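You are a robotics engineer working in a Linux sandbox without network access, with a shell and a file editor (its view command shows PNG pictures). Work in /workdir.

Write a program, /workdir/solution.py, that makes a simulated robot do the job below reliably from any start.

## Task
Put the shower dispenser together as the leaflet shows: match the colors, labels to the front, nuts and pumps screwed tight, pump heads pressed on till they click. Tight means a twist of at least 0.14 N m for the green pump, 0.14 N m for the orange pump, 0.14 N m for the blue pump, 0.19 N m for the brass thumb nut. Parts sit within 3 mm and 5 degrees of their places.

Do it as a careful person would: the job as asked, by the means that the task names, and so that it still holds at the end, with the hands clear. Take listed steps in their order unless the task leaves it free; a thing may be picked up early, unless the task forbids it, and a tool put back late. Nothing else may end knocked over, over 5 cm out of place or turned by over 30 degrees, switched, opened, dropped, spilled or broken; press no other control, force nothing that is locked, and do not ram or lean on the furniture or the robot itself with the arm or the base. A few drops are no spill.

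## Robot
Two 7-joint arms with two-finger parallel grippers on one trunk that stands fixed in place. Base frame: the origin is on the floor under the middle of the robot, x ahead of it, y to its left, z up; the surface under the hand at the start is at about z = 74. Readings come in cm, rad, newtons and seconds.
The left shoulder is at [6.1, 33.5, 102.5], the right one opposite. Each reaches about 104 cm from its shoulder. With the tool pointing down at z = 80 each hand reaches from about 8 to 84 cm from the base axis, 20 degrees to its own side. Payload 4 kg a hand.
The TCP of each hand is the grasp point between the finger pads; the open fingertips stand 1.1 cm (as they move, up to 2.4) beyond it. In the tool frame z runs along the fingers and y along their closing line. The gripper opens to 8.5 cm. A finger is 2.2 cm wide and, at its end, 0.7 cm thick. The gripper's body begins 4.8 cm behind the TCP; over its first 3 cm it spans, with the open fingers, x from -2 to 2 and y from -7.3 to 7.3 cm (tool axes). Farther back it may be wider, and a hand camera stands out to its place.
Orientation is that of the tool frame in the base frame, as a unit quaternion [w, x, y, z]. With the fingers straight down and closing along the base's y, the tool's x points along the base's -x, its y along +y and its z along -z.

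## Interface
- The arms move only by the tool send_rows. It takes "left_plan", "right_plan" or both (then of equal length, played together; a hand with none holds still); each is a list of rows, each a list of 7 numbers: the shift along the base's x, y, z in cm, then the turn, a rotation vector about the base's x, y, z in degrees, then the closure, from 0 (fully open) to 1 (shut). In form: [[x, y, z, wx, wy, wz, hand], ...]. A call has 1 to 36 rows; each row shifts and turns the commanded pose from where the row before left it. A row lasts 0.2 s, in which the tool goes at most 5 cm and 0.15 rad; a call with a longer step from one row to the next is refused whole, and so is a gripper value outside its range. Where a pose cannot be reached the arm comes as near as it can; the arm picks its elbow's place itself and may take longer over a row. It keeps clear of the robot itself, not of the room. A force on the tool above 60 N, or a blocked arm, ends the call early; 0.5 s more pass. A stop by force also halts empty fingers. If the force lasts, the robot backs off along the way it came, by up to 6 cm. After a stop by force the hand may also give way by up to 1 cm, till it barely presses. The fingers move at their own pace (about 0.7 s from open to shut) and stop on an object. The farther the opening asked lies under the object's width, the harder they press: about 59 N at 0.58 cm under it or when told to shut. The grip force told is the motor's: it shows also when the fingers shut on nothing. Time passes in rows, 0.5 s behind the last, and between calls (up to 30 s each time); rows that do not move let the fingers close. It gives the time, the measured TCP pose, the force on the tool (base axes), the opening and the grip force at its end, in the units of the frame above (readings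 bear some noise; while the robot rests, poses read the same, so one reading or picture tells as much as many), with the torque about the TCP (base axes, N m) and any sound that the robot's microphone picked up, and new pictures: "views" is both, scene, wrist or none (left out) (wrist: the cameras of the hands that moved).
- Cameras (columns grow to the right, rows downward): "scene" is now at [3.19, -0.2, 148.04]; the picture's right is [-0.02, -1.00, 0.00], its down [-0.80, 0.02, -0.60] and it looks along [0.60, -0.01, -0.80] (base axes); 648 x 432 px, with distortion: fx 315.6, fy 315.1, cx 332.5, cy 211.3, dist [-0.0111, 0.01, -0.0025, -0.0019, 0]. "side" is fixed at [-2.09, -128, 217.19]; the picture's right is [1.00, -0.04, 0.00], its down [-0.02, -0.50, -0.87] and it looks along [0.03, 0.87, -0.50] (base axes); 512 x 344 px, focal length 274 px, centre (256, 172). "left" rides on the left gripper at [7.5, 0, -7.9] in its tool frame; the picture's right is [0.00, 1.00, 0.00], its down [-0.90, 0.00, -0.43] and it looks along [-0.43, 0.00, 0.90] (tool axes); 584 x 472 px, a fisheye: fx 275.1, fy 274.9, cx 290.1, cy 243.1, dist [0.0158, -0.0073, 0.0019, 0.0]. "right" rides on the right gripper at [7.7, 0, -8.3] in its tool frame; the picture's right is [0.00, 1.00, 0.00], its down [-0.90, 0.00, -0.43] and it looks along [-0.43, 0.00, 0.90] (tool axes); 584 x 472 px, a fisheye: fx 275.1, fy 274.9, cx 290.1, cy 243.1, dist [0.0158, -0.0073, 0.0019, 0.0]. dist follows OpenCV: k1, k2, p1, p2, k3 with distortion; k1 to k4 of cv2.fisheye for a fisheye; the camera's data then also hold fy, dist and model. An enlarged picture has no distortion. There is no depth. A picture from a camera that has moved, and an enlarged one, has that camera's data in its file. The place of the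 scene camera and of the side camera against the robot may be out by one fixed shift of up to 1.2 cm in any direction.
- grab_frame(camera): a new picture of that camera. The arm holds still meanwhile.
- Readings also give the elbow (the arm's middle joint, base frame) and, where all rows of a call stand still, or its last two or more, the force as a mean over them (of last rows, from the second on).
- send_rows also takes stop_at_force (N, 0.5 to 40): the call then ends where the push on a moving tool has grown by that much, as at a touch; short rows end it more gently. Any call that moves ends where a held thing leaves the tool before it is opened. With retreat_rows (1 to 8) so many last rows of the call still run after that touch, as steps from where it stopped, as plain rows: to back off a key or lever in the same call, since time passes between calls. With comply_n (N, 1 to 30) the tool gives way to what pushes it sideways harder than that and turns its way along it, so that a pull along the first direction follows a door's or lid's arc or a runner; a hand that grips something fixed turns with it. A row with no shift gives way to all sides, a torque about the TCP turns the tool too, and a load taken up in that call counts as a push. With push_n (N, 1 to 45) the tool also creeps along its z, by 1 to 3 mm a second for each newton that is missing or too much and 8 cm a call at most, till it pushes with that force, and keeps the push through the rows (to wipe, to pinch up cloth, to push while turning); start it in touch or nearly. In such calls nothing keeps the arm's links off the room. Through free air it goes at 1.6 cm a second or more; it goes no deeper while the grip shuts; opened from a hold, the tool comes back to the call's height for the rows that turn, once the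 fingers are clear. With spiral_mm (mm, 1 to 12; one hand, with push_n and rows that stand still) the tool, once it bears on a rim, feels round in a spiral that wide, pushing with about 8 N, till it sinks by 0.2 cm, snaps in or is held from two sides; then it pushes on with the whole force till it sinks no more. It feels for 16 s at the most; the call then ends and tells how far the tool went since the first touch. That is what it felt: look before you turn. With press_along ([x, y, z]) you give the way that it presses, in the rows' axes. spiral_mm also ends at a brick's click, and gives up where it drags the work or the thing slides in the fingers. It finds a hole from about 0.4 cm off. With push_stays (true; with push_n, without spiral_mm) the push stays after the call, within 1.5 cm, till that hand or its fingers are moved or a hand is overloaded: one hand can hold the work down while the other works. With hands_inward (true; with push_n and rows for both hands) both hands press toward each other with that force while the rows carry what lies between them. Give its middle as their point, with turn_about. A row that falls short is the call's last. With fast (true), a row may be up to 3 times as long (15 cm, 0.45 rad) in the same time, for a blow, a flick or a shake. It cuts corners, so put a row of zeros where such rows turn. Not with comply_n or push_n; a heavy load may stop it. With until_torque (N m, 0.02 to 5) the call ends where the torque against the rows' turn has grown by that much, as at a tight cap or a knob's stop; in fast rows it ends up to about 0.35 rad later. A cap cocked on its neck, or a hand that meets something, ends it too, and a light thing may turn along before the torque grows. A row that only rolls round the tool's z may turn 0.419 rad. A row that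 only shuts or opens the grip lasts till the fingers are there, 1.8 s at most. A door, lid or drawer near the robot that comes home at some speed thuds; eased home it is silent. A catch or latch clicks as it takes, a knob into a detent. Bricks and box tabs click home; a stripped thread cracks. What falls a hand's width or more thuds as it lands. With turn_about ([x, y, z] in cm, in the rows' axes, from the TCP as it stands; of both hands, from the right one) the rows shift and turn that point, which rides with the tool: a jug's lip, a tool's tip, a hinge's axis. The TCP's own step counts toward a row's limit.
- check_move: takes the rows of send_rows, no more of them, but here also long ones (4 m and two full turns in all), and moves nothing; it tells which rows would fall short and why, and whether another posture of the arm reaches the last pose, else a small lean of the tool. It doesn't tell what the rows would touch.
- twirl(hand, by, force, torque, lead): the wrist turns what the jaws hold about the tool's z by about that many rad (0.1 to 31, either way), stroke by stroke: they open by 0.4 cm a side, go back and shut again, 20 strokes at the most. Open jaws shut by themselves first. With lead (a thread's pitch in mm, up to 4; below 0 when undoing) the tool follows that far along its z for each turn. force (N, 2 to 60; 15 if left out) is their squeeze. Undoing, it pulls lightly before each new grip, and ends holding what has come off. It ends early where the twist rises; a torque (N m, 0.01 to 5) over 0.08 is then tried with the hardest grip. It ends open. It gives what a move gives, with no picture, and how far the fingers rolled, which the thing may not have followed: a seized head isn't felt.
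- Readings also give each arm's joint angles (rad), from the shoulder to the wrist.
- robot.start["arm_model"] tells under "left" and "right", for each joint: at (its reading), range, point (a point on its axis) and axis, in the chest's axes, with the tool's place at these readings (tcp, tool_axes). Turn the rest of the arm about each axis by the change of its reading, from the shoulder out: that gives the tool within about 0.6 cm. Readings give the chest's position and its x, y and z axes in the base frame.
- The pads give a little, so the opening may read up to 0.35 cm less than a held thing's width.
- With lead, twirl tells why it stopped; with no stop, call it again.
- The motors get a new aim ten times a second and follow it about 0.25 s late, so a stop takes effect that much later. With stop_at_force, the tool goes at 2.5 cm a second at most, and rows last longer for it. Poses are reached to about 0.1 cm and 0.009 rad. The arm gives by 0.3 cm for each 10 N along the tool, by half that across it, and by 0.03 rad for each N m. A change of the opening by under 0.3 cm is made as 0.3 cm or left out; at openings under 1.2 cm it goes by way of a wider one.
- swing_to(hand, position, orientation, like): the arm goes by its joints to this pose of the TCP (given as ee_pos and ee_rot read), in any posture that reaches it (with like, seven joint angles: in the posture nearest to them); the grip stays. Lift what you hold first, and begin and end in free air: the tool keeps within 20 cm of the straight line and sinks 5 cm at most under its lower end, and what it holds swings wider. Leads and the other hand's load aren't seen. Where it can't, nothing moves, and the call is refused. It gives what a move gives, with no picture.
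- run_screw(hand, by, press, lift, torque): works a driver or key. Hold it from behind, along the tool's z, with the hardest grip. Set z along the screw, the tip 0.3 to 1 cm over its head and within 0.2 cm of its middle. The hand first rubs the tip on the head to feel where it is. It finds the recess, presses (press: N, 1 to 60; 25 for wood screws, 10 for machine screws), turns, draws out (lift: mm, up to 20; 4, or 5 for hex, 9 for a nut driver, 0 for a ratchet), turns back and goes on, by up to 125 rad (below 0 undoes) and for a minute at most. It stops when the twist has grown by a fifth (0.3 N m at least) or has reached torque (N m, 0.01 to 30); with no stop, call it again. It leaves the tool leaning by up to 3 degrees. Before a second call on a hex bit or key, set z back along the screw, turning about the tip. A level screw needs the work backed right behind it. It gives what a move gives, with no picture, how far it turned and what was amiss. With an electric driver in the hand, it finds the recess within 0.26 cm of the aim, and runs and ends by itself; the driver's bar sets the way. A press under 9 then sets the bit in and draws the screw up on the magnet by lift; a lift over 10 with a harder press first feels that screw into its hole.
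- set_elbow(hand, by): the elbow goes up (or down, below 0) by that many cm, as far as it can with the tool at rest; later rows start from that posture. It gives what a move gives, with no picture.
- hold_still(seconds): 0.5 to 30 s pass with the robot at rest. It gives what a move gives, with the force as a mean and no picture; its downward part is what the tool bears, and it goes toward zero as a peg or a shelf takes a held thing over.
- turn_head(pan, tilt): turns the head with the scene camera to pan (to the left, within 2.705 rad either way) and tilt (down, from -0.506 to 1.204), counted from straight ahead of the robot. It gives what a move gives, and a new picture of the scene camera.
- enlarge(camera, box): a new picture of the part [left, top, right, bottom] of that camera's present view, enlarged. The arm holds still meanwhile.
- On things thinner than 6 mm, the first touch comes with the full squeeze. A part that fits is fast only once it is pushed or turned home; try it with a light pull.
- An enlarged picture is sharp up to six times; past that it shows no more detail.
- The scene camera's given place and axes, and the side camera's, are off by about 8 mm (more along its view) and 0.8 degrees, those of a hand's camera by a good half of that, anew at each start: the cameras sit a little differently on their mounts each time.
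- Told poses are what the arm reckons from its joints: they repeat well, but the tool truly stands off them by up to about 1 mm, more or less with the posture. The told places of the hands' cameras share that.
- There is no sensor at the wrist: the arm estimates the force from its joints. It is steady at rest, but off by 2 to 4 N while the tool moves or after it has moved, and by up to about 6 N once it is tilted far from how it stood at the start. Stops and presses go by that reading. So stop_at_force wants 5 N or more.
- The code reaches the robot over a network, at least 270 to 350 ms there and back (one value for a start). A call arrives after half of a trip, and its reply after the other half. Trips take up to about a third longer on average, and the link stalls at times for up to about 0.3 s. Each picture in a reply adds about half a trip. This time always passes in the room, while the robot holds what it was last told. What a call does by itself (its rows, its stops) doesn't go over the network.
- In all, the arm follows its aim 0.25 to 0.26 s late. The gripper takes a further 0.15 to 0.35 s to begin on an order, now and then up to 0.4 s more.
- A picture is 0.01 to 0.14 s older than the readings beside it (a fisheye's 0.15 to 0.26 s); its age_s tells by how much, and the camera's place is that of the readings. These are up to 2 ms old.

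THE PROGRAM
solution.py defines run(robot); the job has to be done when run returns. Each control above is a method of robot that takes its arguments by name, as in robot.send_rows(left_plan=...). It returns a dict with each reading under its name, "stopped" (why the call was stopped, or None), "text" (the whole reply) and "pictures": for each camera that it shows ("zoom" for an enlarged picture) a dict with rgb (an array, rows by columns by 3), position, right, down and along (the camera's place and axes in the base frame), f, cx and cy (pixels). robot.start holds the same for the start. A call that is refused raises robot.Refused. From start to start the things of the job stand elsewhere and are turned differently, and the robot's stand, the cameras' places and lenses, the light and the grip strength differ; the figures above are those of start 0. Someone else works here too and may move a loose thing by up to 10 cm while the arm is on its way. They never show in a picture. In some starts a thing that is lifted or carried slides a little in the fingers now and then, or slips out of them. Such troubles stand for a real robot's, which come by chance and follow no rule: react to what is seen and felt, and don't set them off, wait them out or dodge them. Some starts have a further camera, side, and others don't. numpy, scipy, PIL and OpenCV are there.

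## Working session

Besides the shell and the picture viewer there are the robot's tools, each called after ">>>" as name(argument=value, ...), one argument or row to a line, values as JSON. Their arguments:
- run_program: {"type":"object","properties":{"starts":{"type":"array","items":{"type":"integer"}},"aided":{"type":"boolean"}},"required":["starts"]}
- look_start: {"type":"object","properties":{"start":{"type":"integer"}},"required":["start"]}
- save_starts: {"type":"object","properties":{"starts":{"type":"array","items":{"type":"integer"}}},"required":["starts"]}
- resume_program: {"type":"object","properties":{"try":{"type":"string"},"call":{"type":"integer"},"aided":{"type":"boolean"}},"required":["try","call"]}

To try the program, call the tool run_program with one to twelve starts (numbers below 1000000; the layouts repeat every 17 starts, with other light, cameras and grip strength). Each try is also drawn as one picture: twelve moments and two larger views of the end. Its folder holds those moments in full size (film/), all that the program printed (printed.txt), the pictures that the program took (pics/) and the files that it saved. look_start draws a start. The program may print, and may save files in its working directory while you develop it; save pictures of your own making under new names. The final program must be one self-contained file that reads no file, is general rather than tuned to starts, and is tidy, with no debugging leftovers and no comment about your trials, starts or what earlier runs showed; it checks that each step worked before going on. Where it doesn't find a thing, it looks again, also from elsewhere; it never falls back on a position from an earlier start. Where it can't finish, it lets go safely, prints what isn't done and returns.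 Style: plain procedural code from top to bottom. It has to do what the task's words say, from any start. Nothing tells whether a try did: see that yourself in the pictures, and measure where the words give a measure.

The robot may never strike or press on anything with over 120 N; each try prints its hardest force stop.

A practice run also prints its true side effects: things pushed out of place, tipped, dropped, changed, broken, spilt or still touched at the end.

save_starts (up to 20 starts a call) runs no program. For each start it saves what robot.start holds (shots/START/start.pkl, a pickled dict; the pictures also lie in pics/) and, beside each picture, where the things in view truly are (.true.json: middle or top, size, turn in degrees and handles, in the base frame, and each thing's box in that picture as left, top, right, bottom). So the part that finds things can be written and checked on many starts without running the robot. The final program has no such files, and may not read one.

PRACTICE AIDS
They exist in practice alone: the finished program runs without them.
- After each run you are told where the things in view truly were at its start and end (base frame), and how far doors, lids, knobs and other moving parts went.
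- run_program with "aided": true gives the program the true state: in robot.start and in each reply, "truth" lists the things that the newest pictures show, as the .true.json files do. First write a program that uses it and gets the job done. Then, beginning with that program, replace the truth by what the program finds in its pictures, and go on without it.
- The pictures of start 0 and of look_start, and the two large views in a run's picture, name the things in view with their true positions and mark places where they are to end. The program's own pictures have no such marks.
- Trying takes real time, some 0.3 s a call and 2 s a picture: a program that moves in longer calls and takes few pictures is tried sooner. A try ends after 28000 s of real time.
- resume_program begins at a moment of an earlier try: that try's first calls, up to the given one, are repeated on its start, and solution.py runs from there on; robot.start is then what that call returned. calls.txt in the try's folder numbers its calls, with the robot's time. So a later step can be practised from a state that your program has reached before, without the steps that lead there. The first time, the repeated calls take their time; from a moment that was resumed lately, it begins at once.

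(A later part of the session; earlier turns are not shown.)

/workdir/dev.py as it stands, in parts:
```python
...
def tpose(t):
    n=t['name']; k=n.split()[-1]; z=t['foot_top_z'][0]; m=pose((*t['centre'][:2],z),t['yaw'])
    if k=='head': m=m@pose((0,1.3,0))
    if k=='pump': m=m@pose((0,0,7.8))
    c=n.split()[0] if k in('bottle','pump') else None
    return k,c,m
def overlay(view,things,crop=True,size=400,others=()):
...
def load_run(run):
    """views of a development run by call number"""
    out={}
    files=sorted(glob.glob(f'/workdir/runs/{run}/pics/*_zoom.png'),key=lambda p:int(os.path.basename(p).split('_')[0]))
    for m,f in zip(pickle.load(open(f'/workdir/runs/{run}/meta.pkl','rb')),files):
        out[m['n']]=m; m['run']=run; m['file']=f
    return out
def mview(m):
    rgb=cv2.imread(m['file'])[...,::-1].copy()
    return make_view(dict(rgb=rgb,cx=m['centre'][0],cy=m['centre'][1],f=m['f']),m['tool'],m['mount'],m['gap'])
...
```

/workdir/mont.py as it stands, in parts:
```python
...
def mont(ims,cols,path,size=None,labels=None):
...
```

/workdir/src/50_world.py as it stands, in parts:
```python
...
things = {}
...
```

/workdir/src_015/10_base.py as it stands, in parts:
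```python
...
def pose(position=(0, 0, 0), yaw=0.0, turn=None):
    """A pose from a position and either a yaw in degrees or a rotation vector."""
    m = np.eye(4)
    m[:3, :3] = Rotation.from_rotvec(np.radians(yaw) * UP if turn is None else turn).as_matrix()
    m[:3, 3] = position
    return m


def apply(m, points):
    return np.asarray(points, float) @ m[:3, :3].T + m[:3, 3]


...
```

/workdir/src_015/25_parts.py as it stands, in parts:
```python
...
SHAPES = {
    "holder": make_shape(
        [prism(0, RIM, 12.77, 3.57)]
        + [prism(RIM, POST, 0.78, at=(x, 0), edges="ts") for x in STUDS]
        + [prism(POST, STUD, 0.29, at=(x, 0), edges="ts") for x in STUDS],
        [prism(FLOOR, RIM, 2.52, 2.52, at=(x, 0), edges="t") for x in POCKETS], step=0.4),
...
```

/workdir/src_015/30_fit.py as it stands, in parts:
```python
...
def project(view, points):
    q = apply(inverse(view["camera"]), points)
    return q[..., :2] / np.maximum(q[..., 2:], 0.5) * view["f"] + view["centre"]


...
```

```bash
cd /workdir; cat src/30_fit.py src/35_camera.py src/40_find.py
```

```text
# ---------------------------------------------------------------- pictures and edge fitting

def project(view, points):
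    q = apply(inverse(view["camera"]), points)
    return q[..., :2] / np.maximum(q[..., 2:], 0.5) * view["f"] + view["centre"]


def back_project(view, pixels, height):
    """Where the rays through these pixels meet the level plane at this height."""
    pixels = np.asarray(pixels, float)
    rays = np.concatenate([(pixels - view["centre"]) / view["f"], np.ones(pixels.shape[:-1] + (1,))], -1)
    rays = rays @ view["camera"][:3, :3].T
    eye = view["camera"][:3, 3]
    return eye + rays * (height - eye[2]) / np.minimum(rays[..., 2:], -1e-3)


def sample(image, pixels):
    flat = np.asarray(pixels, np.float32).reshape(-1, 2)
    grid = np.pad(flat, ((0, -len(flat) % 256 + 256), (0, 0))).reshape(-1, 256, 2)
    out = cv2.remap(image, grid, None, cv2.INTER_LINEAR, borderMode=cv2.BORDER_REPLICATE)
    return out.reshape(-1, *image.shape[2:])[:len(flat)].reshape(np.shape(pixels)[:-1] + image.shape[2:])


def in_sight(view, points):
    """Which points lie in the picture and are not behind the gripper."""
    pixels = project(view, points)
    size = np.array(view["rgb"].shape[1::-1])
    depth = (points - view["camera"][:3, 3]) @ view["camera"][:3, 2]
    column, row = np.moveaxis(np.clip(pixels, 0, size - 1).astype(int) // 4, -1, 0)
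    return np.all((pixels >= 4) & (pixels <= size - 5), axis=-1) & (depth > 1) & (depth < view["free"][row, column])


def edges_in_view(view, shape, place, others):
    """The shape's edge points (in its own frame) and tangents that should show in the view."""
    eye = view["camera"][:3, 3]
    points, tangents, outer = visible_edges(shape, apply(inverse(place), eye))
    pixels = project(view, apply(place, points))
    keep = in_sight(view, apply(place, points))
    if outer.any():
        gap = cKDTree(pixels[outer]).query(pixels)[0]
        spacing = shape["step"] * view["f"] / np.linalg.norm(eye - place[:3, 3])
        keep &= outer | (gap > np.hypot(3.0, spacing / 2))
    keep[keep] = ~hidden(others, apply(place, points[keep]), eye)
    return points[keep], tangents[keep]


def match_edges(view, points, tangents, reach):
    """Searches across each edge point, up to reach pixels away, for the edge in the picture.
    Gives its offset, its strength, and how a shift of the point changes the offset."""
    pixels = project(view, points)
    run = unit(project(view, points + 0.02 * tangents) - pixels)
    across = np.c_[run[:, 1], -run[:, 0]]
    offsets = np.arange(-np.ceil(reach) - 1.5, np.ceil(reach) + 1.75, 0.5)
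    line = pixels[:, None] + across[:, None] * offsets[:, None]
    profile = np.mean([sample(view["smooth"], line + s * run[:, None]) for s in (-1.5, 0, 1.5)], axis=0)
    slope = np.linalg.norm(profile[:, 2:] - profile[:, :-2], axis=2)
    before, middle, after = slope[:, :-2], slope[:, 1:-1], slope[:, 2:]
    offsets = offsets[2:-2]
    merit = np.sqrt(middle) * (middle >= before) * (middle > after) * np.exp(-0.5 * (offsets / reach) ** 2)
    at = np.arange(len(points)), merit.argmax(axis=1)
    bend = np.minimum(before[at] - 2 * middle[at] + after[at], -1e-6)
    offset = offsets[at[1]] + np.clip(0.25 * (before[at] - after[at]) / bend, -0.25, 0.25)
    shift = np.stack([np.sum((project(view, points + 0.01 * axis) - pixels) * across, axis=1) / 0.01
                      for axis in np.eye(3)], axis=1)
    return offset, middle[at] * (merit[at] > 0), shift


def fit(shape, start, views, spread, reach, others=(), axes=None):
    """Moves a shape from its start pose onto the edges in the views.
    spread: how far each of the six freedoms may be off (cm, degrees), along axes if given.
    reach: how far to search, in cm. Gives the pose and the share of edge points that it explains."""
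    basis = np.kron(np.eye(2), np.eye(3) if axes is None else axes[:3, :3])
    prior = basis @ np.diag(1 / np.maximum(np.r_[spread[:3], np.radians(spread[3:])], 1e-5) ** 2) @ basis.T
    place, share = start, 0.0
    for stage, part in enumerate((1.0, 0.7, 0.5, 0.35, 0.2, 0.1, 0.0, 0.0)):
        if stage % 3 == 0:
            seen = [edges_in_view(view, shape, place, others) for view in views]
        rows, misses, strengths, scales = [], [], [], []
        for view, (points, tangents) in zip(views, seen):
            if len(points) < 4:
                continue
            points = apply(place, points)
            per_cm = view["f"] / np.median(np.linalg.norm(points - view["camera"][:3, 3], axis=1))
            span = max(part * reach * per_cm, 2.5)
            offset, strength, shift = match_edges(view, points, tangents @ place[:3, :3].T, span)
            rows.append(np.c_[shift, np.cross(points - place[:3, 3], shift)])
            misses.append(offset)
            strengths.append(strength)
            scales.append(np.full(len(offset), span / 4))
        if not rows:
            return start, 0.0
        rows, miss, strength, scale = np.vstack(rows), *map(np.concatenate, (misses, strengths, scales))
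        step = np.zeros(6)
        for soften in (3.0, 2.0, 1.0, 1.0):
            weight = strength ** 2 / (strength ** 2 + 36) / (1 + ((miss - rows @ step) / (soften * scale)) ** 2)
            weighted = rows.T * weight / (3 * scale) ** 2
            step = np.linalg.solve(weighted @ rows + prior, weighted @ miss + prior @ difference(start, place))
        place = nudge(place, step)
        share = np.sum((strength > 2.5) & (np.abs(miss - rows @ step) < 1.3)) / max(len(miss), 20)
    return place, share


# ---------------------------------------------------------------- the hand cameras

MOUNT = pose((7.69, 0, -8.31), turn=(0, np.radians(-25.5), 0)) @ pose(yaw=90)
WIDE, NEAR, HELD = [130, 30, 450, 350], [150, 110, 430, 390], [170, 130, 410, 370]
SPOT, FINGERS = [190, 165, 390, 365], [120, 250, 460, 460]
FINGER_OUTLINE = np.array([
    [[1.004, -4.994, 0.864], [1.032, -4.325, 0.818]], [[0.644, -4.258, 1.035], [-0.682, -4.256, 1.025]],
    [[-1.043, -4.255, 0.607], [-1.050, -4.255, -2.591]], [[1.129, -4.911, -0.133], [1.134, -4.892, 0.460]],
    [[0.912, -1.512, -4.834], [0.907, -0.789, -4.832]], [[0.917, -0.718, -4.859], [0.915, -0.065, -5.034]]])
mounts = {}


def make_view(picture, tool, mount, gap):
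    """A picture with its camera's pose and, for every fourth pixel, the depth at which the gripper blocks it."""
    rgb = picture["rgb"]
    centre = np.array([picture["cx"], picture["cy"]])
    pixels = np.stack(np.meshgrid(np.arange(2, rgb.shape[1] + 2, 4), np.arange(2, rgb.shape[0] + 2, 4)), -1)
    rays = np.dstack([(pixels - centre) / picture["f"], np.ones(pixels.shape[:2])]) @ mount[:3, :3].T
    free = np.full(pixels.shape[:2], 1e3, np.float32)
    for box in gripper_boxes(gap):
        enter, leave = passage(*box, mount[:3, 3], rays)
        free = np.where(enter < leave, np.minimum(free, enter), free)
    return {"rgb": rgb, "smooth": cv2.GaussianBlur(rgb.astype(np.float32), (0, 0), 0.7), "f": picture["f"],
            "centre": centre, "camera": tool @ mount, "free": cv2.erode(free, np.ones((3, 3)))}


def look(hand, box):
    picture = call("enlarge", camera=hand, box=box)["pictures"]["zoom"]
    return make_view(picture, measured(hand), mounts.get(hand, MOUNT), reading(hand, "finger_gap"))


def find_mount(view):
    """The camera's true pose in the tool frame, from the outline of the wide open gripper in its picture,
    and the share of that outline which fits."""
    ends = np.vstack([FINGER_OUTLINE, FINGER_OUTLINE[:, ::-1] * [1, -1, 1]])
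    runs = np.repeat(ends[:, 1] - ends[:, 0], 8, axis=0)
    points = np.repeat(ends[:, 0], 8, axis=0) + runs * np.tile((np.arange(8) + 0.5) / 8, len(ends))[:, None]
    tangents = unit(runs)
    view = dict(view, camera=MOUNT)
    run = unit(project(view, points + 0.02 * tangents) - project(view, points))
    outward = 4 * np.c_[run[:, 1], -run[:, 0]]
    shifts = np.mgrid[-1:1.01:0.08, -1:1.01:0.08, -2.2:2.21:0.12].reshape(3, -1).T @ MOUNT[:3, :3].T
    pixels = project(view, points - shifts[:, None])
    light = cv2.GaussianBlur(np.minimum(view["rgb"].max(axis=2), 110).astype(np.float32), (0, 0), 2.5)
    contrast = (sample(light, pixels + outward) - sample(light, pixels - outward)).mean(axis=1)
    mount = nudge(MOUNT, np.r_[shifts[contrast.argmax()], 0, 0, 0])
    for reach, tilt in ((5, 0.001), (4, 0.002), (3, 0.004), (2.5, 0.008), (2.5, 0.012), (2.5, 0.012)):
        prior = np.diag([0, 0, 0, 1, 9, 1]) / tilt ** 2
        miss, strength, shift = match_edges(dict(view, camera=mount), points, tangents, reach)
        rows = -np.c_[shift, np.cross(points - mount[:3, 3], shift)]
        step = np.zeros(6)
        for _ in range(5):
            weighted = rows.T * (strength > 6) / (1 + ((miss - rows @ step) / (reach / 5)) ** 2)
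            step = np.linalg.solve(weighted @ rows + prior + 1e-3 * np.eye(6),
                                   weighted @ miss + prior @ difference(MOUNT, mount))
        mount = nudge(mount, step)
    return mount, np.mean((strength > 6) & (np.abs(miss) < 0.8))


# ---------------------------------------------------------------- finding things

CELL = 0.3
SKYLINE = TABLE + 15
TABLE_TOP = np.array([[30.0, -56.0], [92.0, 56.0]])
# Each tint's hue, the spread of that hue, and its least saturation.
HUES = {"green": (125, 35, 0.3), "orange": (25, 12, 0.52), "blue": (212, 25, 0.3), "brass": (43, 11, 0.3),
        "wood": (31, 9, 0.28)}
TINTS = {"holder": "white", "leaflet": "white", "stand": "wood", "bar": "dark", "head": "dark", "nut": "brass"}
YAWS = {"holder": (0, 180), "leaflet": (-150, -30), "stand": (0, 180), "bar": (0, 180), "head": (0, 360),
        "bottle": (0, 90), "nut": (0, 1), "pump": (0, 1)}


def ramp(x, low, high):
    return np.clip((x - low) / (high - low), 0, 1)


def likeness(view, tint):
    """For each pixel, how much its colour is like the tint, from 0 to 1."""
    if tint in view:
        return view[tint]
    soft = cv2.GaussianBlur(view["smooth"], (0, 0), 1.0)
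    hue, saturation, value = cv2.split(cv2.cvtColor(soft, cv2.COLOR_RGB2HSV))
    table = np.dstack([*np.mgrid[36:70, -42:42], np.full((34, 84), TABLE)])
    shown = sample(soft, project(view, table))[in_sight(view, table)]
    ratio = np.log((soft + 8) / (np.median(shown if len(shown) > 20 else soft.reshape(-1, 3), axis=0) + 8))
    light = ratio.mean(axis=2)
    grey = np.maximum(ramp(np.abs(1.5 * (ratio[..., 1] - light)), 0.03, 0.06), ramp(-light, 1.0, 1.4))
    grey *= 1 - ramp(saturation, 0.28, 0.45) * ramp(value, 30, 60)
    if tint == "dark":
        like = grey * ramp(-light, 0.05, 0.3)
    elif tint == "white":
        like = grey * ramp(light, -0.3, 0.0)
    else:
        middle, width, least = HUES[tint]
        like = ramp(np.abs(hue - middle), 1.3 * width, 0.7 * width) * ramp(saturation - least, -0.08, 0.1)
        like *= ramp(value, 12, 30)
        if tint == "brass":
            like = np.maximum(like, 0.7 * grey * ramp(light, 0.05, 0.2))
    view[tint] = like.astype(np.float32)
    return view[tint]


def level_maps(views, tint, grid, height):
    """The views laid onto a level plane and averaged: edge directions (as doubled angles) and likeness."""
    points = np.dstack([grid, np.full(grid.shape[:2], height)])
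    total, count = np.zeros((3, *grid.shape[:2]), np.float32), np.full(grid.shape[:2], 0.3, np.float32)
    for view in views:
        pixels = project(view, points)
        shown = cv2.erode(in_sight(view, points).astype(np.uint8), np.ones((3, 3)))
        flat = cv2.GaussianBlur(sample(view["smooth"], pixels), (0, 0), 0.6)
        gx, gy = (cv2.Sobel(flat, cv2.CV_32F, *order, scale=1 / 8) for order in ((0, 1), (1, 0)))
        power = np.sum(gx ** 2 + gy ** 2, axis=2) + 40
        total += shown * np.stack([np.sum(gx ** 2 - gy ** 2, axis=2) / power, np.sum(2 * gx * gy, axis=2) / power,
                                   sample(likeness(view, tint), pixels)])
        count += shown
    return total / count


def pattern(shape, rest):
    """What a shape resting in this pose shows to the level maps: points, and their weights on edge
    directions (a complex number) and on likeness."""
    rng = np.random.default_rng(0)
    points, tangents, _ = visible_edges(shape, apply(inverse(rest), (0, 0, 500)))
    points, tangents = apply(rest, points), tangents @ rest[:3, :3].T
    level = rng.permutation(np.flatnonzero((np.abs(tangents[:, 2]) < 0.3) & (points[:, 2] < SKYLINE)))[:70]
    low, high = apply(rest, shape["points"]).min(axis=0), apply(rest, shape["points"]).max(axis=0)
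    cloud = rng.uniform(low - [2, 2, 0], high + [2, 2, 0], (8000, 3))
    bulk = cloud[distance(shape, apply(inverse(rest), cloud)) < 0, 2]
    cloud[:, 2] = rng.choice(np.quantile(bulk[bulk < SKYLINE], (0.2, 0.5, 0.8), method="nearest"), len(cloud))
    within = cloud[distance(shape, apply(inverse(rest), cloud)) < -0.1][:40]
    apart = np.min([distance(shape, apply(inverse(rest), cloud * [1, 1, 0] + z * UP))
                    for z in np.linspace(low[2], high[2], 12)], axis=0)
    around = cloud[(apart > 0.9) & (apart < 1.8)][:40]
    edge = -(tangents[level, 0] + 1j * tangents[level, 1]) ** 2 / len(level)
    return (np.vstack([points[level], within, around]), np.r_[edge, np.zeros(len(within) + len(around))],
            np.r_[np.zeros(len(level)), np.full(len(within), 1 / len(within)), np.full(len(around), -0.7 / len(around))])


def search(shape, rest, yaws, tint, views, region, count):
    """The most likely poses, with their scores, of a shape resting somewhere in a region of the table."""
    points, edge, like = pattern(shape, rest)
    radius = np.linalg.norm(points[edge != 0, :2], axis=1).max()
    pad = int(np.linalg.norm(points[:, :2], axis=1).max() / CELL) + 2
    nx, ny = np.ceil((region[1] - region[0]) / CELL).astype(int)
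    grid = region[0] + CELL * np.dstack(np.mgrid[-pad:nx + pad, -pad:ny + pad])
    heights = np.round(points[:, 2] * 2.5) / 2.5
    maps = {z: level_maps(views, tint, grid, z) for z in set(heights)}
    best, best_yaw = np.full((nx, ny), -9.0, np.float32), np.zeros((nx, ny))
    for yaw in np.arange(*yaws, np.clip(np.degrees(1.4 * CELL / radius), 2, 10)):
        cells = np.round(apply(pose(yaw=yaw), points)[:, :2] / CELL).astype(int) + pad
        turned = edge * np.exp(2j * np.radians(yaw))
        score = np.zeros((nx, ny), np.float32)
        for (i, j), z, weights in zip(cells, heights, np.c_[turned.real, turned.imag, like].astype(np.float32)):
            for channel in np.flatnonzero(weights):
                score += weights[channel] * maps[z][channel, i:i + nx, j:j + ny]
        best_yaw[score > best] = yaw
        best = np.maximum(best, score)
    peaks = np.argwhere(best == cv2.dilate(best, np.ones((15, 15))))
    peaks = peaks[np.argsort(-best[tuple(peaks.T)])[:count]]
    return [(best[i, j], pose((*(region[0] + CELL * np.array([i, j])), 0), best_yaw[i, j]) @ rest) for i, j in peaks]
```

```bash
cd /workdir; cat src/50_world.py; cat hooks.py; cat dev.py; cat twist.py
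```

```text
# ---------------------------------------------------------------- what stands where, and ways past it

things = {}
built = []
views = []
pockets = {}


def kind(name):
    return name.split()[-1]


def scenery(*left_out):
    return [(SHAPES[kind(name)], place) for name, place in things.items() if name not in left_out]


def extent(name, place):
    """The lowest and highest corner of the box round a thing in this pose."""
    points = apply(place, SHAPES[kind(name)]["points"])
    return np.array([points.min(axis=0), points.max(axis=0)])


def base(name):
    """The thing that a part goes onto."""
    return {"pump": name.replace("pump", "bottle"), "head": name.replace("head", "pump")}.get(kind(name), "holder")


def seat(name):
    """Where a part first comes to rest; screwing or pressing takes it lower by its HOME."""
    which = name.split()[0]
    if kind(name) == "bottle":
        return things["holder"] @ pose((pockets[which], 0, FLOOR))
    if kind(name) == "bar":
        return things["holder"] @ pose((0, 0, POST))
    if kind(name) == "nut":
        return things["holder"] @ pose((STUDS[which == "second"], 0, POST + BAR_HEIGHT + HOME["nut"]))
    height = BOTTLE_HEIGHT - 0.7 if kind(name) == "pump" else STEM - 0.35
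    return pose(apply(things[base(name)], height * UP), yaw_of(things["holder"]))


def clearances(tools, gap, others):
    """How near the hand comes to each of the other things in these tool poses, up to 3 cm."""
    points, out = np.vstack([apply(tool, hand_points(gap)) for tool in tools]), []
    for shape, place in others:
        local = apply(inverse(place), points)
        near = local[np.all((local > shape["low"] - 3) & (local < shape["high"] + 3), axis=1)]
        out.append(distance(shape, near).min() if len(near) else 3.0)
    return np.array(out)


def hang(hand, tool):
    """How far the fingers or their load reach below the TCP in this tool pose."""
    load = state["load"].get(hand)
    return max(tool[2, 3] - extent(load["name"], tool @ load["inside"])[0, 2], 2.4) if load else 2.4


def column(hand, m, start, end):
    """Tool poses straight above m from one height to another, each leaned as the arm needs."""
    heights = np.linspace(start, end, int(abs(end - start) / 4) + 2)
    return [leaned(hand, raised(m, height), hang(hand, m)) for height in heights]


def travel(hand, target, height=0.0):
    """Goes up, across above everything, and feels its way down to this height above the target."""
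    for other in SIDES:
        if other != hand:
            park(other)
    fly(hand, target, height)


def fly(hand, target, height=0.0):
    here, load = measured(hand), state["load"].get(hand, {}).get("name")
    tops = [extent(name, place)[1, 2] for name, place in things.items() if name not in ("leaflet", load)]
    floor = max(tops, default=TABLE + 28) + 2.0 + max(hang(hand, here), hang(hand, target))
    for level in floor + np.arange(0, 15, 3):
        rise = column(hand, here, 0, max(level - here[2, 3], 0))
        drop = column(hand, target, max(level - target[2, 3], height), height)
        across = line(rise[-1], drop[0], 4.4, wrist_turn(hand, drop[0])[0])
        if np.all(clearances(across, OPENING, scenery(load)) > 1.5):
            break
    move(hand, rise[1:] + across, still=2)
    check_arrival(hand, drop[0])
    if level - target[2, 3] > height and move(hand, drop, still=1, stop_at_force=10):
        raise Trouble(f"the {hand} hand met something on its way down")
    check_arrival(hand, drop[-1])


def check_arrival(hand, target):
    miss = difference(target, measured(hand))
    if np.linalg.norm(miss[:3]) > 2.0 or np.linalg.norm(miss[3:]) > 0.2:
        raise Trouble(f"the {hand} hand cannot get to its place")


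def park(hand):
    """Takes the hand out of the way, into an easy posture with every joint far from its ends."""
    spot, here = tool_pose((52, 36 * SIDES[hand], TABLE + 34), 180), measured(hand)
    if np.linalg.norm(difference(spot, here)) > 0.5:
        move(hand, column(hand, here, 0, max(spot[2, 3] - here[2, 3], 0)))
        try:
            call("swing_to", hand=hand, position=spot[:3, 3].tolist(), orientation=[0, 1, 0, 0], like=POSTURE)
        except Trouble:
            fly(hand, spot)


def strain(hand, tool, gap, others):
    """How awkward a tool pose is: too far, too near the other arm or other things, or hard on the wrist."""
    crowding = np.interp(clearances([tool], gap, others), (-3, 0, 0.4, 2), (100, 20, 3, 0)).sum()
    across = -min(SIDES[hand] * tool[1, 3], SIDES[hand] * (shoulder(hand) + to_wrist(hand, tool))[1])
    lean = lean_of(tool @ DOWN)
    bend, under = wrist_bend(hand, raised(tool, 0.4 * lean))[0], wrist_bend(hand, tool)[1]
    wound = (wrist_turn(hand, tool)[1] / 130) ** 4 * (1 + (lean / 25) ** 2)
    return (20 * max(1.2 - slack(hand, tool), 0) + max(across - 15, 0) + crowding
            + max(bend - 104, 0) + 0.6 * max(10 - under, 0) + wound)


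# ---------------------------------------------------------------- the survey

STATIONS = ((59, 24, 25), (62, 12, 170), (60, 34, -100))
TUMBLES = {"bottle": [(0, 90)], "pump": [(0, 90)], "nut": [(0, 90), (0, 180)], "head": [(13, 85), (-13, -85), (0, 180)]}
LEDGES = {"stand": 0.9, "holder": RIM, "bar": BAR_HEIGHT}


def stations(hand, turn):
    side, shift = SIDES[hand], (0, -1, 1)[turn % 3]
    return [tool_pose((x - 6 * abs(shift), side * (y + 7 * shift), TABLE + 34), side * (yaw + 25 * shift))
            for x, y, yaw in STATIONS]


def calibrate(hand):
    """Finds how the hand's camera sits, against whichever background shows the fingers best."""
    found = []
    state["gap"][hand] = OPENING
    for station in stations(hand, 0) + stations(hand, 1):
        travel(hand, station)
        found.append(find_mount(look(hand, FINGERS)))
        if max(share for _, share in found) > 0.98 - 0.05 * len(found):
            break
    mounts[hand] = max(found, key=lambda mount: mount[1])[0]


def add_view(hand, tool, box):
    state["gap"][hand] = OPENING
    travel(hand, tool)
    views.append(dict(look(hand, box), things=dict(things)))


def sliding(shift, turn=6.0):
    """The spread of a fit for a thing that can only have slid on its support."""
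    return shift, shift, 0.03, 0.05, 0.05, turn


def fallen(place):
    return lean_of(place) > 30


def resting(name, turn):
    """A thing turned as in the given pose, and laid on the table with its middle over the origin."""
    low, high = extent(name, turn)
    return pose((*-(low + high)[:2] / 2, TABLE - low[2])) @ turn


def taken(name, place):
    """Whether a thing in this pose would lie inside another one."""
    middle = apply(place @ SHAPES[kind(name)]["solids"][0]["place"], np.zeros((1, 3)))
    return any(prism_distance(part, apply(inverse(other), middle)) < 0.3
               for shape, other in scenery(name) for part in shape["solids"])


def sites(name):
    """The poses in which a thing may rest, each with the region in which to look for it:
    first those on the table or in the stand, then those on top of other things."""
    rests = [resting(name, pose(turn=(0, np.radians(tip), 0)) @ pose(yaw=roll)) for roll, tip in TUMBLES.get(kind(name), ())]
    if kind(name) == "pump":
        likely = [(pose((TABLE + STAND_HEIGHT) * UP), extent("stand", things["stand"])[:, :2] if "stand" in things else TABLE_TOP)]
    else:
        rests, likely = [pose(TABLE * UP)] + rests, []
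    ledges = [other for other in LEDGES if other in things and name in PARTS]
    return (likely + [(rest, TABLE_TOP) for rest in rests],
            [(raised(rest, things[other][2, 3] + LEDGES[other] - TABLE), extent(other, things[other])[:, :2])
             for other in ledges for rest in rests])


def candidates(name, rest, region, shown, close):
    """Fitted poses of a thing that rests like this somewhere in the region, each with its merit."""
    shape, tint = SHAPES[kind(name)], TINTS.get(kind(name), name.split()[0])
    first, last = (0, 360) if fallen(rest) else YAWS[kind(name)]
    large = kind(name) not in ("nut", "head")
    if 30 < lean_of(rest) < 150 or (close and kind(name) in ("bottle", "bar")):
        spread, reach = ((0.5, 0.5, 0.6, 4, 4, 8), 0.8) if large else ((0.5, 0.5, 0.15, 2, 2, 12), 0.4)
    else:
        reach = {"leaflet": 2.0, "stand": 1.0}.get(name, 0.5)
        spread = sliding(reach)
    sector = 60 if close else 360
    for yaw in range(first, last, sector):
        starts = search(shape, rest, (yaw, min(yaw + sector, last)), tint, shown, region, 8)
        for score, start in [s for s in starts if not taken(name, s[1])][:1 if close else 3]:
            place, share = fit(shape, start, shown, spread, reach, scenery(name))
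            yield (0.5 * score + 0.65 if close else score - 0.1 * fallen(rest)) + share, place


def find(name, shown, around=None):
    """Searches views for a thing in every pose in which it may rest, close views only around one spot.
    Gives the merit of what it found."""
    best = 1.3 if around is None else 1.5
    things.pop(name, None)
    for group, doubt in zip(sites(name), (0.0, 0.15)):
        for rest, region in group if best < 1.9 else ():
            region = region if around is None else np.clip(region, around - 3, around + 3)
            if np.ptp(region, axis=0).min() > 1:
                for merit, place in candidates(name, rest, region, shown, around is not None):
                    if merit - doubt > best:
                        best, things[name] = merit - doubt, place
    return best


def find_fixtures():
    """Brings the leaflet, the stand and the holder, with all that is built on it, up to date."""
    old = dict(things)
    for name in ("leaflet", "stand", "holder"):
        if name in old:
            things[name], share = fit(SHAPES[name], old[name], views, sliding(0.3), 0.3, scenery(name))
            if share > 0.6:
                continue
        for part in built if name == "holder" else ():
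            del things[part]
        find(name, views)
        if name in old:
            things.setdefault(name, old[name])
    if "holder" in old:
        if abs(wrap(yaw_of(things["holder"]) - yaw_of(old["holder"]))) > 90:
            things["holder"] = things["holder"] @ pose(yaw=180)
        things.update({part: things["holder"] @ inverse(old["holder"]) @ old[part] for part in built})


def survey():
    """Looks over the table with both hands and finds everything; while something is missing,
    it looks again from other places."""
    left = PARTS[len(built):]
    for _ in range(3):
        views.clear()
        for hand in SIDES:
            if hand not in mounts:
                calibrate(hand)
            for station in stations(hand, state["surveys"]):
                add_view(hand, station, WIDE)
        state["surveys"] += 1
        for name in left:
            things.pop(name, None)
        find_fixtures()
        for name in left[1:]:
            find(name, views)
        merit = find(left[0], views)
        if pockets:
            place, share = fit(SHAPES[kind(left[0])], raised(seat(left[0]), -HOME[kind(left[0])] / 2), views,
                               (0.1, 0.1, 0.4, 0.5, 0.5, 10), 0.4, scenery(left[0]))
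            if share > max(merit - 1.2, 0.5):
                things[left[0]] = place
        for view in views:
            view["things"] = dict(things)
        missing = [name for name in ["holder"] + left if name not in things]
        if not missing:
            return
    raise Lost("could not find the " + ", the ".join(missing))


def examine(name):
    """Looks at a part from three sides, a small one from close by, to tell just how it rests."""
    middle = extent(name, things[name]).mean(axis=0)
    hand = "left" if middle[1] > 0 else "right"
    for side in (60, 180, 300):
        options = []
        for height, turn in product((8, 14, 20) if kind(name) in ("nut", "head") else (20,), (0, 25, -25, 50, -50)):
            tool = leaned(hand, tool_pose(middle + height * UP, side + turn) @ pose((1.7 + 0.19 * height, 0, 0)), height)
            cost = strain(hand, tool, OPENING, scenery()) + 0.03 * abs(turn) + 0.15 * height
            options.append((cost + 5 * hidden(scenery(name), middle[None], (tool @ MOUNT)[:3, 3])[0], tool))
        add_view(hand, min(options, key=lambda option: option[0])[1], SPOT)
    find(name, views[-3:], middle[:2])
    if name not in things:
        raise Trouble(f"cannot make out how the {name} rests")
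    for view in views[-3:]:
        view["things"] = dict(things)


# ---------------------------------------------------------------- labels and tags

def patch(x, y, z, half_width, half_height):
    return np.array([[x + half_width * u, y, z + half_height * v] for u, v in product((-1, -0.5, 0, 0.5, 1), repeat=2)])


LABEL = [patch(0, -2.4, 5.7, 1.2, 1.3), patch(0, -2.4, 9.15, 1.2, 0.25)]
TAGS = [patch(x, -3.57, 1.6, 1.2, 0.2) for x in POCKETS] + [patch(3.1, -3.57, 1.6, 0.6, 0.2)]
HUE_AXES = unit(np.array([[-1.0, 2, -1], [1, 0, -1], [-1, 0, 1]]))


def facing(eye, place, patches):
    """How squarely an eye sees patches on the front of a thing, from 0 to 1."""
    return min(-unit(apply(inverse(place), eye) - points.mean(axis=0))[1] for points in patches)


def patch_colours(name, place, patches, least):
    """The patches' colours (as logarithms) in the view that faces them best, or None if none shows them."""
    for view in sorted(views, key=lambda v: -facing(v["camera"][:3, 3], place, patches)):
        eye = view["camera"][:3, 3]
        if facing(eye, place, patches) < least:
            break
        others = [(SHAPES[kind(other)], then) for other, then in view["things"].items() if other != name]
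        spots = [apply(place, points) for points in patches]
        clear = [in_sight(view, points) & ~hidden(others, points, eye) for points in spots]
        unmoved = name in view["things"] and np.linalg.norm(view["things"][name][:3, 3] - place[:3, 3]) < 1
        if unmoved and np.mean(clear, axis=1).min() > 0.7:
            return np.log([np.median(sample(view["smooth"], project(view, points[shown])), axis=0) + 8
                           for points, shown in zip(spots, clear)])
    return None


def look_at_front(name, places, patches, tried):
    """Takes a picture of the front of a thing, for the one of its possible poses that is easiest to see."""
    options = []
    for place, hand, turn, span in product(places, SIDES, (0, 25, -25, 50, -50), (16, 12, 9)):
        spots = apply(place, np.vstack(patches))
        yaw = yaw_of(place) + 90 + turn
        tool = tool_pose((*spots.mean(axis=0)[:2], TABLE + 23), yaw) @ pose((span - MOUNT[0, 3], 0, 0))
        eye = (tool @ MOUNT)[:3, 3]
        if slack(hand, tool) > -3 and all(np.linalg.norm(eye - other) > 4 for other in tried):
            tool = leaned(hand, tool)
            eye = (tool @ MOUNT)[:3, 3]
            cost = strain(hand, tool, OPENING, scenery()) + 30 * hidden(scenery(name), spots, eye).mean()
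            options.append((cost - 20 * min(facing(eye, place, patches), 0.45), hand, tool))
    if not options:
        raise Trouble(f"cannot get a look at the front of the {name}")
    add_view(*min(options, key=lambda option: option[0])[1:], WIDE)
    tried.append(views[-1]["camera"][:3, 3])


def has_label(name, place):
    """Whether the bottle's front in this pose bears the label; None if no view shows it."""
    colours = patch_colours(name, place, LABEL, 0.18)
    return None if colours is None else colours[0].min() - colours[1].min() > np.log(1.7)


def read_label(name):
    """Turns the bottle's pose so that its front is the side with the label."""
    tried = []
    for _ in range(6):
        sides = [things[name] @ pose(yaw=yaw) for yaw in (0, 90, 180, 270)]
        answers = [has_label(name, side) for side in sides]
        labelled = [side for side, answer in zip(sides, answers) if answer]
        unseen = [side for side, answer in zip(sides, answers) if answer is None]
        if labelled or len(unseen) == 1:
            things[name] = (labelled or unseen)[0]
            return
        look_at_front(name, unseen or sides, LABEL, tried)
    raise Trouble(f"found no label on the {name}")


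def check_label(name):
    tried = []
    while has_label(name, things[name]) is None and len(tried) < 4:
        look_at_front(name, [things[name]], LABEL, tried)
    if not has_label(name, things[name]):
        raise Trouble(f"the label of the {name} is not at the front")


def read_tags():
    """Turns the holder's pose so that its front is the side with the tags, and reads each pocket's colour."""
    tried = []
    for _ in range(6):
        sides = [things["holder"] @ pose(yaw=yaw) for yaw in (0, 180)]
        answers = [patch_colours("holder", side, TAGS, 0.26) for side in sides]
        for side, colours in zip(sides, answers):
            if colours is not None:
                match = (colours[:3] - colours[3]) @ HUE_AXES.T
                order = max(permutations(range(3)), key=lambda p: match[range(3), p].sum())
                if match[range(3), order].min() > 0.08:
                    things["holder"] = side
                    pockets.update({COLOURS[colour]: x for colour, x in zip(order, POCKETS)})
                    return
        look_at_front("holder", [s for s, colours in zip(sides, answers) if colours is None] or sides, TAGS, tried)
    raise Trouble("found no colour tags on the holder")


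# ======== development hooks
import pickle, time, sys
LOG=open('log.txt','w'); META=[]; N=[0]
def note(*a):
    LOG.write(' '.join(str(np.round(x,2).tolist()) if isinstance(x,(np.ndarray,np.floating,float)) else str(x) for x in a)+'\n'); LOG.flush()
_call=call
def call(control,**k):
    t=time.time(); r=_call(control,**k); N[0]+=1
    h=k.get('hand') or ('left' if 'left_plan' in k else 'right')
    o={a:b for a,b in k.items() if 'plan' not in a and a!='hand'}
    if h+'_plan' in k: o['n']=len(k[h+'_plan']); o['sum']=np.sum(k[h+'_plan'],0)[:6].round(2).tolist()
    if h+'_ee_pos' in r:
        m=measured(h)
        extra={a:b for a,b in r.items() if not a.startswith(('left','right','chest','head ','stopped','text','time','pictures','truth'))}
        note(' ',N[0],control,h[0],o,'t',r['time'],'real',round(time.time()-t),'p',r[h+'_ee_pos'],'yaw',round(yaw_of(m@DOWN),1),'lean',round(lean_of(m@DOWN),1),'F',r[h+'_ft_force'],'Tz',r[h+'_torque'][2],'gap',r[h+'_finger_gap'],r[h+'_grasp_force'],'j',np.array(r[h+'_joint angles']),('SHORT '+r['text'][r['text'].find('out of reach'):][:150].replace('\n',' ')) if 'out of reach' in r['text'] else '',('STOP '+r['stopped']) if r['stopped'] else '',('EXTRA '+str(extra)) if extra else '')
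    if 'truth' in r: state['truth']=r['truth']
    return r
def truths():
    tr=state.get('truth') or []
    return tr['things'] if isinstance(tr,dict) else tr
def tpose(t):
    n=t['name']; k=n.split()[-1]; m=pose((*t['centre'][:2],t['foot_top_z'][0]),t['yaw'])
    if k=='head': m=m@pose((0,1.3,0))
    if k=='pump': m=m@pose((0,0,7.8))
    return k,m,t['tilt']
def terr(name):
    if name not in things: return 'missing'
    if fallen(things[name]):
        c=extent(name,things[name]).mean(0); C=[(np.linalg.norm(t['centre']-c),i,t) for i,t in enumerate(truths()) if t['name'].split()[-1]==kind(name)]
        if not C: return 'no truth'
        t=min(C)[2]; return f"err {np.round(c-t['centre'],2).tolist()} lean {lean_of(things[name]):.1f}/{t['tilt']}"
    C=[(np.linalg.norm(m[:3,3]-things[name][:3,3]),i,m,tl) for i,(k,m,tl) in enumerate(map(tpose,truths())) if k==kind(name)]
    if not C: return 'no truth'
    _,_,m,tl=min(C); d=things[name][:3,3]-m[:3,3]
    per={'bottle':90,'head':360,'nut':1e-3,'pump':1e-3}.get(kind(name),180)
    return f"err {np.round(d,2).tolist()} yaw {wrap(yaw_of(things[name])-yaw_of(m),per):.1f} lean {lean_of(things[name]):.1f}/{tl}"
_look=look
def look(hand,box):
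    v=_look(hand,box)
    META.append(dict(n=N[0],hand=hand,tool=measured(hand),mount=mounts.get(hand,MOUNT),gap=reading(hand,'finger_gap'),f=v['f'],centre=v['centre'],box=box,truth=truths(),tag=sys._getframe(1+(sys._getframe(1).f_code.co_name=='add_view')).f_code.co_name,things=dict(things),load=dict(state['load'].get(hand,{})),job=JOB[0]))
    pickle.dump(META,open('meta.pkl','wb')); note('  look',N[0],META[-1]['tag'])
    return v
_fit=fit; SH=[]; JOB=['']
def fit(*a,**k):
    r=_fit(*a,**k); SH.append(round(float(r[1]),2)); return r
_refit=refit
def refit(name,*a):
    SH.clear(); b=things[name]
    try: _refit(name,*a)
    finally: note('FIT',sys._getframe(1).f_code.co_name,name,'share',SH,'moved',things[name][:3,3]-b[:3,3],terr(name))
_ml=measure_load
def measure_load(hand,view):
    SH.clear(); L=state['load'][hand]; b=L['inside']
    try: _ml(hand,view)
    finally: note('LOAD',L['name'],'share',SH,'moved',difference(L['inside'],b)*[1,1,1,57.3,57.3,57.3],terr(L['name']))
_fm=find_mount
def find_mount(v):
    r=_fm(v); note('MOUNT',difference(r[0],MOUNT)*[1,1,1,57.3,57.3,57.3],r[1]); return r
_survey=survey
def survey():
    t=time.process_time()
    try: _survey()
    finally:
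        state['truth']=[t for m in META[-6:] for t in m['truth']]
        for n in ['holder','stand']+PARTS[len(built):]: note('SURVEY',n,things[n][:3,3] if n in things else '',MER.get(n),terr(n))
        note('cpu',time.process_time()-t)
_find=find; MER={}
def find(name,*a):
    MER[name]=r=_find(name,*a); return r
_cand=candidates; CAND=[]
def candidates(name,rest,*a):
    C=list(_cand(name,rest,*a))
    if C: CAND.append(f'{lean_of(rest):.0f}:{max(c[0] for c in C):.2f}')
    return C
_examine=examine
def examine(name):
    CAND.clear()
    try: _examine(name)
    finally: note('EXAMINE',name,CAND,things[name][:3,3] if name in things else '',terr(name))
_choose=choose
def choose(name,ways):
    w=_choose(name,ways); note('PLAN',name,w['hand'],'pitch',lean_of(things[name]@w['hold']@DOWN),lean_of(w['end']@w['hold']@DOWN),'end',w['end'][:3,3],'cost',w['cost']); return w
_install=install
def install(name):
    JOB[0]=name; note('INSTALL',name)
    try: _install(name)
    except Trouble as e: note('TROUBLE',e); raise
_sd=set_down
def set_down(hand,name,turn):
    _sd(hand,name,turn); note('DOWN',name,(measured(hand)@state['load'][hand]['inside'])[:3,3]-seat(name)[:3,3])
_run=run
def run(robot):
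    try: _run(robot)
    except Exception:
        import traceback; note('CRASH',traceback.format_exc()); print(traceback.format_exc()[-600:])
    note('END')
import pickle, glob, json, time, os
for f in sorted(glob.glob('/workdir/src/[1-6]*.py')): exec(compile(open(f).read(),f,'exec'))
from mont import mont
def rd_pose(st,h):
    w,x,y,z=st[h+'_ee_rot']; return pose(st[h+'_ee_pos'],turn=Rotation.from_quat([x,y,z,w]).as_rotvec())
def truth0(s):
    T={}
    for f in glob.glob(f'/workdir/shots/{s}/pics/*.true.json'):
        for t in json.load(open(f))['things']: T[(t['name'],tuple(t['centre']))]=t
    return list(T.values())
def tpose(t):
    n=t['name']; k=n.split()[-1]; z=t['foot_top_z'][0]; m=pose((*t['centre'][:2],z),t['yaw'])
    if k=='head': m=m@pose((0,1.3,0))
    if k=='pump': m=m@pose((0,0,7.8))
    c=n.split()[0] if k in('bottle','pump') else None
    return k,c,m
def overlay(view,things,crop=True,size=400,others=()):
    pts=[np.zeros((0,2))]
    for shape,place in things:
        P,T=edges_in_view(view,shape,place,others); pts.append(project(view,apply(place,P)))
    pts=np.vstack(pts); im=view['rgb']; o=np.zeros(2); zoom=1
    if crop and len(pts):
        c=(pts.min(0)+pts.max(0))/2; h=(pts.max(0)-pts.min(0)).max()/2+8
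        o=c-h; zoom=size/(2*h)
        im=cv2.warpAffine(im,np.array([[zoom,0,-o[0]*zoom],[0,zoom,-o[1]*zoom]]),(size,size),flags=cv2.INTER_CUBIC)
    else: im=im.copy()
    for u in (pts-o)*zoom: cv2.circle(im,(int(u[0]*16),int(u[1]*16)),18,(255,0,0) ,-1,cv2.LINE_AA,4)
    return im
def load_run(run):
    """views of a development run by call number"""
    out={}
    files=sorted(glob.glob(f'/workdir/runs/{run}/pics/*_zoom.png'),key=lambda p:int(os.path.basename(p).split('_')[0]))
    for m,f in zip(pickle.load(open(f'/workdir/runs/{run}/meta.pkl','rb')),files):
        out[m['n']]=m; m['run']=run; m['file']=f
    return out
def mview(m):
    rgb=cv2.imread(m['file'])[...,::-1].copy()
    return make_view(dict(rgb=rgb,cx=m['centre'][0],cy=m['centre'][1],f=m['f']),m['tool'],m['mount'],m['gap'])
def tname(t):
    k=t['name'].split()[-1]
    return (t['name'].split()[0]+' '+k) if k in('bottle','pump') else k
_run4=run
def run(robot):
    key=round(robot.start['left_ee_pos'][0]+robot.start['right_ee_pos'][1],2)
    _run4(robot)
    if key not in (3.91,) or len(built)<12: return
    def tell(tag,hand):
        look(hand,WIDE); note('TWIST',tag,reading(hand,'torque')[2],reading(hand,'ft_force')[2],yaw_of(measured(hand)@DOWN),[(t['name'][:9],t['yaw'],t['centre'][2]) for t in truths() if t['centre'][2]>80 and any(k in t['name'] for k in('head','blue'))])
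    try:
        name='blue head'; way=choose(name,[w for w in upright_ways(name) if w['cost']==0]); take(name,way); hand=way['hand']; tell('gripped',hand)
        for d in (-5,-5,-5,5,5,5,5,5,5,-5,-5,-5):
            send(hand,[np.radians([0,0,0,0,0,d]),np.zeros(6),np.zeros(6)]); tell(d,hand)
        for k in range(4):
            send(hand,[np.array([0,0,0.3,0,0,0]),np.zeros(6),np.zeros(6)]); tell('up',hand)
        send(hand,4*[np.array([0,0,-0.3,0,0,0])]); release(hand); let_go()
    except Exception:
        import traceback; note('CRASH',traceback.format_exc())
```

```bash
cd /workdir; cat q6.py; cat mont.py; cat sl.py; ls runs keep; grep -n -E "LOAD orange head|FIT .* orange head|look (2[6-9][0-9]|3[0-2][0-9])" runs/017_start43/log.txt | sed -E 's/share \[[^]]*\]//' | cut -c1-200 | head -60
```

```text
from dev import *
import sys
for run in ('016_start42','016_start44'):
    V=load_run(run)
    for m in V.values():
        n=m['job']
        if m['tag'] not in('set_down','look_at_seated') or kind(n)!='head': continue
        things.clear(); things.update(m['things']); v=mview(m)
        p=m['tool']@m['load']['inside'] if m['load'] else things[n]
        tp=min([tpose(t)[2] for t in m['truth'] if 'head' in t['name']],key=lambda q:np.linalg.norm(q[:3,3]-p[:3,3]))
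        sp=(0.3,0.05,0.3,0.3,4,6) if m['load'] else (0.15,0.15,0.5,0.5,0.5,6)
        t=time.time(); R=[fit(SHAPES['head'],nudge(p,np.radians([0,0,0,0,0,a])),[v],sp,0.4,scenery(n),m['tool'] if m['load'] else None) for a in range(-24,25,8)]
        print(run[-2:],n[:2],m['tag'][:3],' '.join(f'{wrap(yaw_of(q)-yaw_of(tp)):+.0f}:{s:.2f}' for q,s in R),f'{time.time()-t:.1f}s')
V=load_run('016_start42')
for run in ('016_start42','016_start44'):
  for m in load_run(run).values():
    n=m['job']
    if m['tag']!='set_down': continue
    things.clear(); things.update(m['things']); v=mview(m); p=m['tool']@m['load']['inside']; o=[]
    for sp in ((0.3,0.05,0.3,0.3,4,6 if kind(n)=='head' else 0.4),(0.3,0.1,0.3,2.5,4,6 if kind(n)=='head' else 1.5)):
        q,s=fit(SHAPES[kind(n)],p,[v],sp,0.4,scenery(n),m['tool'])
        t=min([t for t in m['truth'] if t['name'].split()[-1]==kind(n)],key=lambda t:np.linalg.norm(tpose(t)[2][:3,3]-p[:3,3]))
        o.append(f"{s:.2f} d{(difference(inverse(m['tool'])@q,m['load']['inside'])*[1,1,1,57.3,57.3,57.3]).round(1)} lean {lean_of(q):.1f}/{t['tilt']}")
    print(run[-2:],n[:1]+kind(n)[:3],' | '.join(o))
import cv2, numpy as np
def mont(ims,cols,path,size=None,labels=None):
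    out=[]
    for k,i in enumerate(ims):
        i=np.ascontiguousarray(i)
        if i.ndim==2: i=np.dstack([i]*3)
        if size: i=cv2.resize(i,(size,int(size*i.shape[0]/i.shape[1])),interpolation=cv2.INTER_AREA if size<i.shape[1] else cv2.INTER_CUBIC)
        if labels: i=i.copy(); cv2.putText(i,str(labels[k]),(4,16),0,0.55,(255,0,255),2)
        out.append(i)
    H=max(i.shape[0] for i in out); W=max(i.shape[1] for i in out)
    out=[np.pad(i,((0,H-i.shape[0]),(0,W-i.shape[1]),(0,0))) for i in out]
    while len(out)%cols: out.append(np.zeros_like(out[0]))
    m=np.vstack([np.hstack(out[r:r+cols]) for r in range(0,len(out),cols)])
    cv2.imwrite(path,m[...,::-1])
import sys,re
f,a,b=sys.argv[1],sys.argv[2],int(sys.argv[3]); L=open(f'/workdir/runs/{f}/log.txt').read().split('\n')
k=[i for i,l in enumerate(L) if re.search(a,l)][int(sys.argv[4]) if len(sys.argv)>4 else 0]
for l in L[k:k+b]:
    if l.startswith('  look') or 'enlarge' in l or l.startswith('SURVEY'): continue
    l=re.sub(r" j \[.*?\]","",l) if '-j' not in sys.argv else l
    l=re.sub(r" real \d+","",l).replace("'stop_at_force'","saf").replace("send_rows ","").replace("'","").replace(', ',' ')
    l=re.sub(r"sum: \[(.*?)\]",lambda m:'d['+' '.join(f'{float(x):.1f}'.replace('-0.0','0').replace('0.0','0') if abs(float(x))<10 else f'{float(x):.0f}' for x in m.group(1).split())+']',l)
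    l=re.sub(r"STOP stopped in row (\d+) \(\w+ hand\): the force on the tool changed.*",r"TOUCH row \1",l)
    print(l[:230].strip())
keep:
016_start41
016_start42
016_start43
016_start44
017_start42
017_start43
017_start45
017_start46

runs:
002_start0
003_start0
004_start0
005_start0
005_start1
005_start10
005_start11
005_start2
005_start3
005_start4
005_start5
005_start6
005_start7
005_start8
005_start9
006_start0
007_start0
008_start0
009_start0
010_start17
010_start18
010_start25
010_start30
011_start30
012_start17
012_start18
012_start25
012_start30
013_start19
013_start20
013_start21
013_start22
015_start35
015_start36
015_start40
015_start47
016_start41
016_start42
016_start43
016_start44
017_start42
017_start43
017_start45
017_start46
361:  look 262 look_at_seated
367:  look 265 take
368:FIT take orange head  moved [0.12, -0.01, 0.0] err [0.02, 0.04, 0.02] yaw -0.3 lean 0.0/0
373:  look 270 set_down
374:LOAD orange head  moved [0.06, 0.01, -0.06, -0.06, -0.12, -11.79] err [0.01, 0.05, 0.15] yaw 11.2 lean 0.2/0
379:  look 273 press_on
380:LOAD orange head  moved [-0.0, 0.0, 0.0, -0.02, 0.02, -8.0] err [0.01, -0.0, 0.07] yaw 19.3 lean 0.2/0
383:  look 276 set_down
384:LOAD orange head  moved [0.0, 0.0, -0.0, 0.01, 0.12, 2.01] err [0.03, 0.06, 0.12] yaw 17.5 lean 0.2/0
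389:  look 279 press_on
390:LOAD orange head  moved [-0.01, -0.0, 0.01, -0.05, -0.22, -25.26] err [-0.03, 0.02, 0.02] yaw 42.8 lean 0.3/0
393:  look 282 set_down
394:LOAD orange head  moved [0.03, 0.0, -0.03, 0.01, 0.16, -4.58] err [0.09, 0.03, 0.13] yaw 46.8 lean 0.4/0
399:  look 285 press_on
400:LOAD orange head  moved [0.0, 0.01, -0.0, -0.01, 0.14, 1.93] err [0.04, 0.0, 0.12] yaw 45.5 lean 0.5/0
407:  look 292 look_at_seated
408:FIT look_at_seated orange head  moved [-0.02, 0.07, 0.04] err [-0.02, -0.0, 0.13] yaw 38.1 lean 0.2/1
415:  look 298 survey
417:  look 300 survey
419:  look 302 survey
423:  look 306 survey
425:  look 308 survey
427:  look 310 survey
438:  look 313 take
444:  look 318 set_down
450:  look 321 press_on
459:  look 329 look_at_seated
```

```bash
cd /workdir; cat > q8.py <<'E'
from dev import *
V=load_run('017_start43'); ims=[]; lab=[]
for n in (270,273,279,285,292):
    m=V[n]; v=mview(m); things.clear(); things.update(m['things'])
    p=m['tool']@m['load']['inside'] if m['load'] else things[m['job']]
    tp=min([tpose(t)[2] for t in m['truth'] if 'head' in t['name']],key=lambda q:np.linalg.norm(q[:3,3]-p[:3,3]))
    c=project(v,apply(tp,(0,-1,1))); h=200
    def crop(im): return cv2.getRectSubPix(np.ascontiguousarray(im),(2*h,2*h),tuple(map(float,c)))
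    ims.append(crop(v['rgb'])); lab.append(n)
    ims.append(crop(overlay(v,[(SHAPES['head'],tp)],crop=False))); lab.append('true')
    ims.append(crop(overlay(v,[(SHAPES['head'],tp@pose(yaw=30))],crop=False))); lab.append('+30')
mont(ims,6,'pics/q8.png',size=300,labels=lab)
E
python3 q8.py
```

```text
(no output)
```

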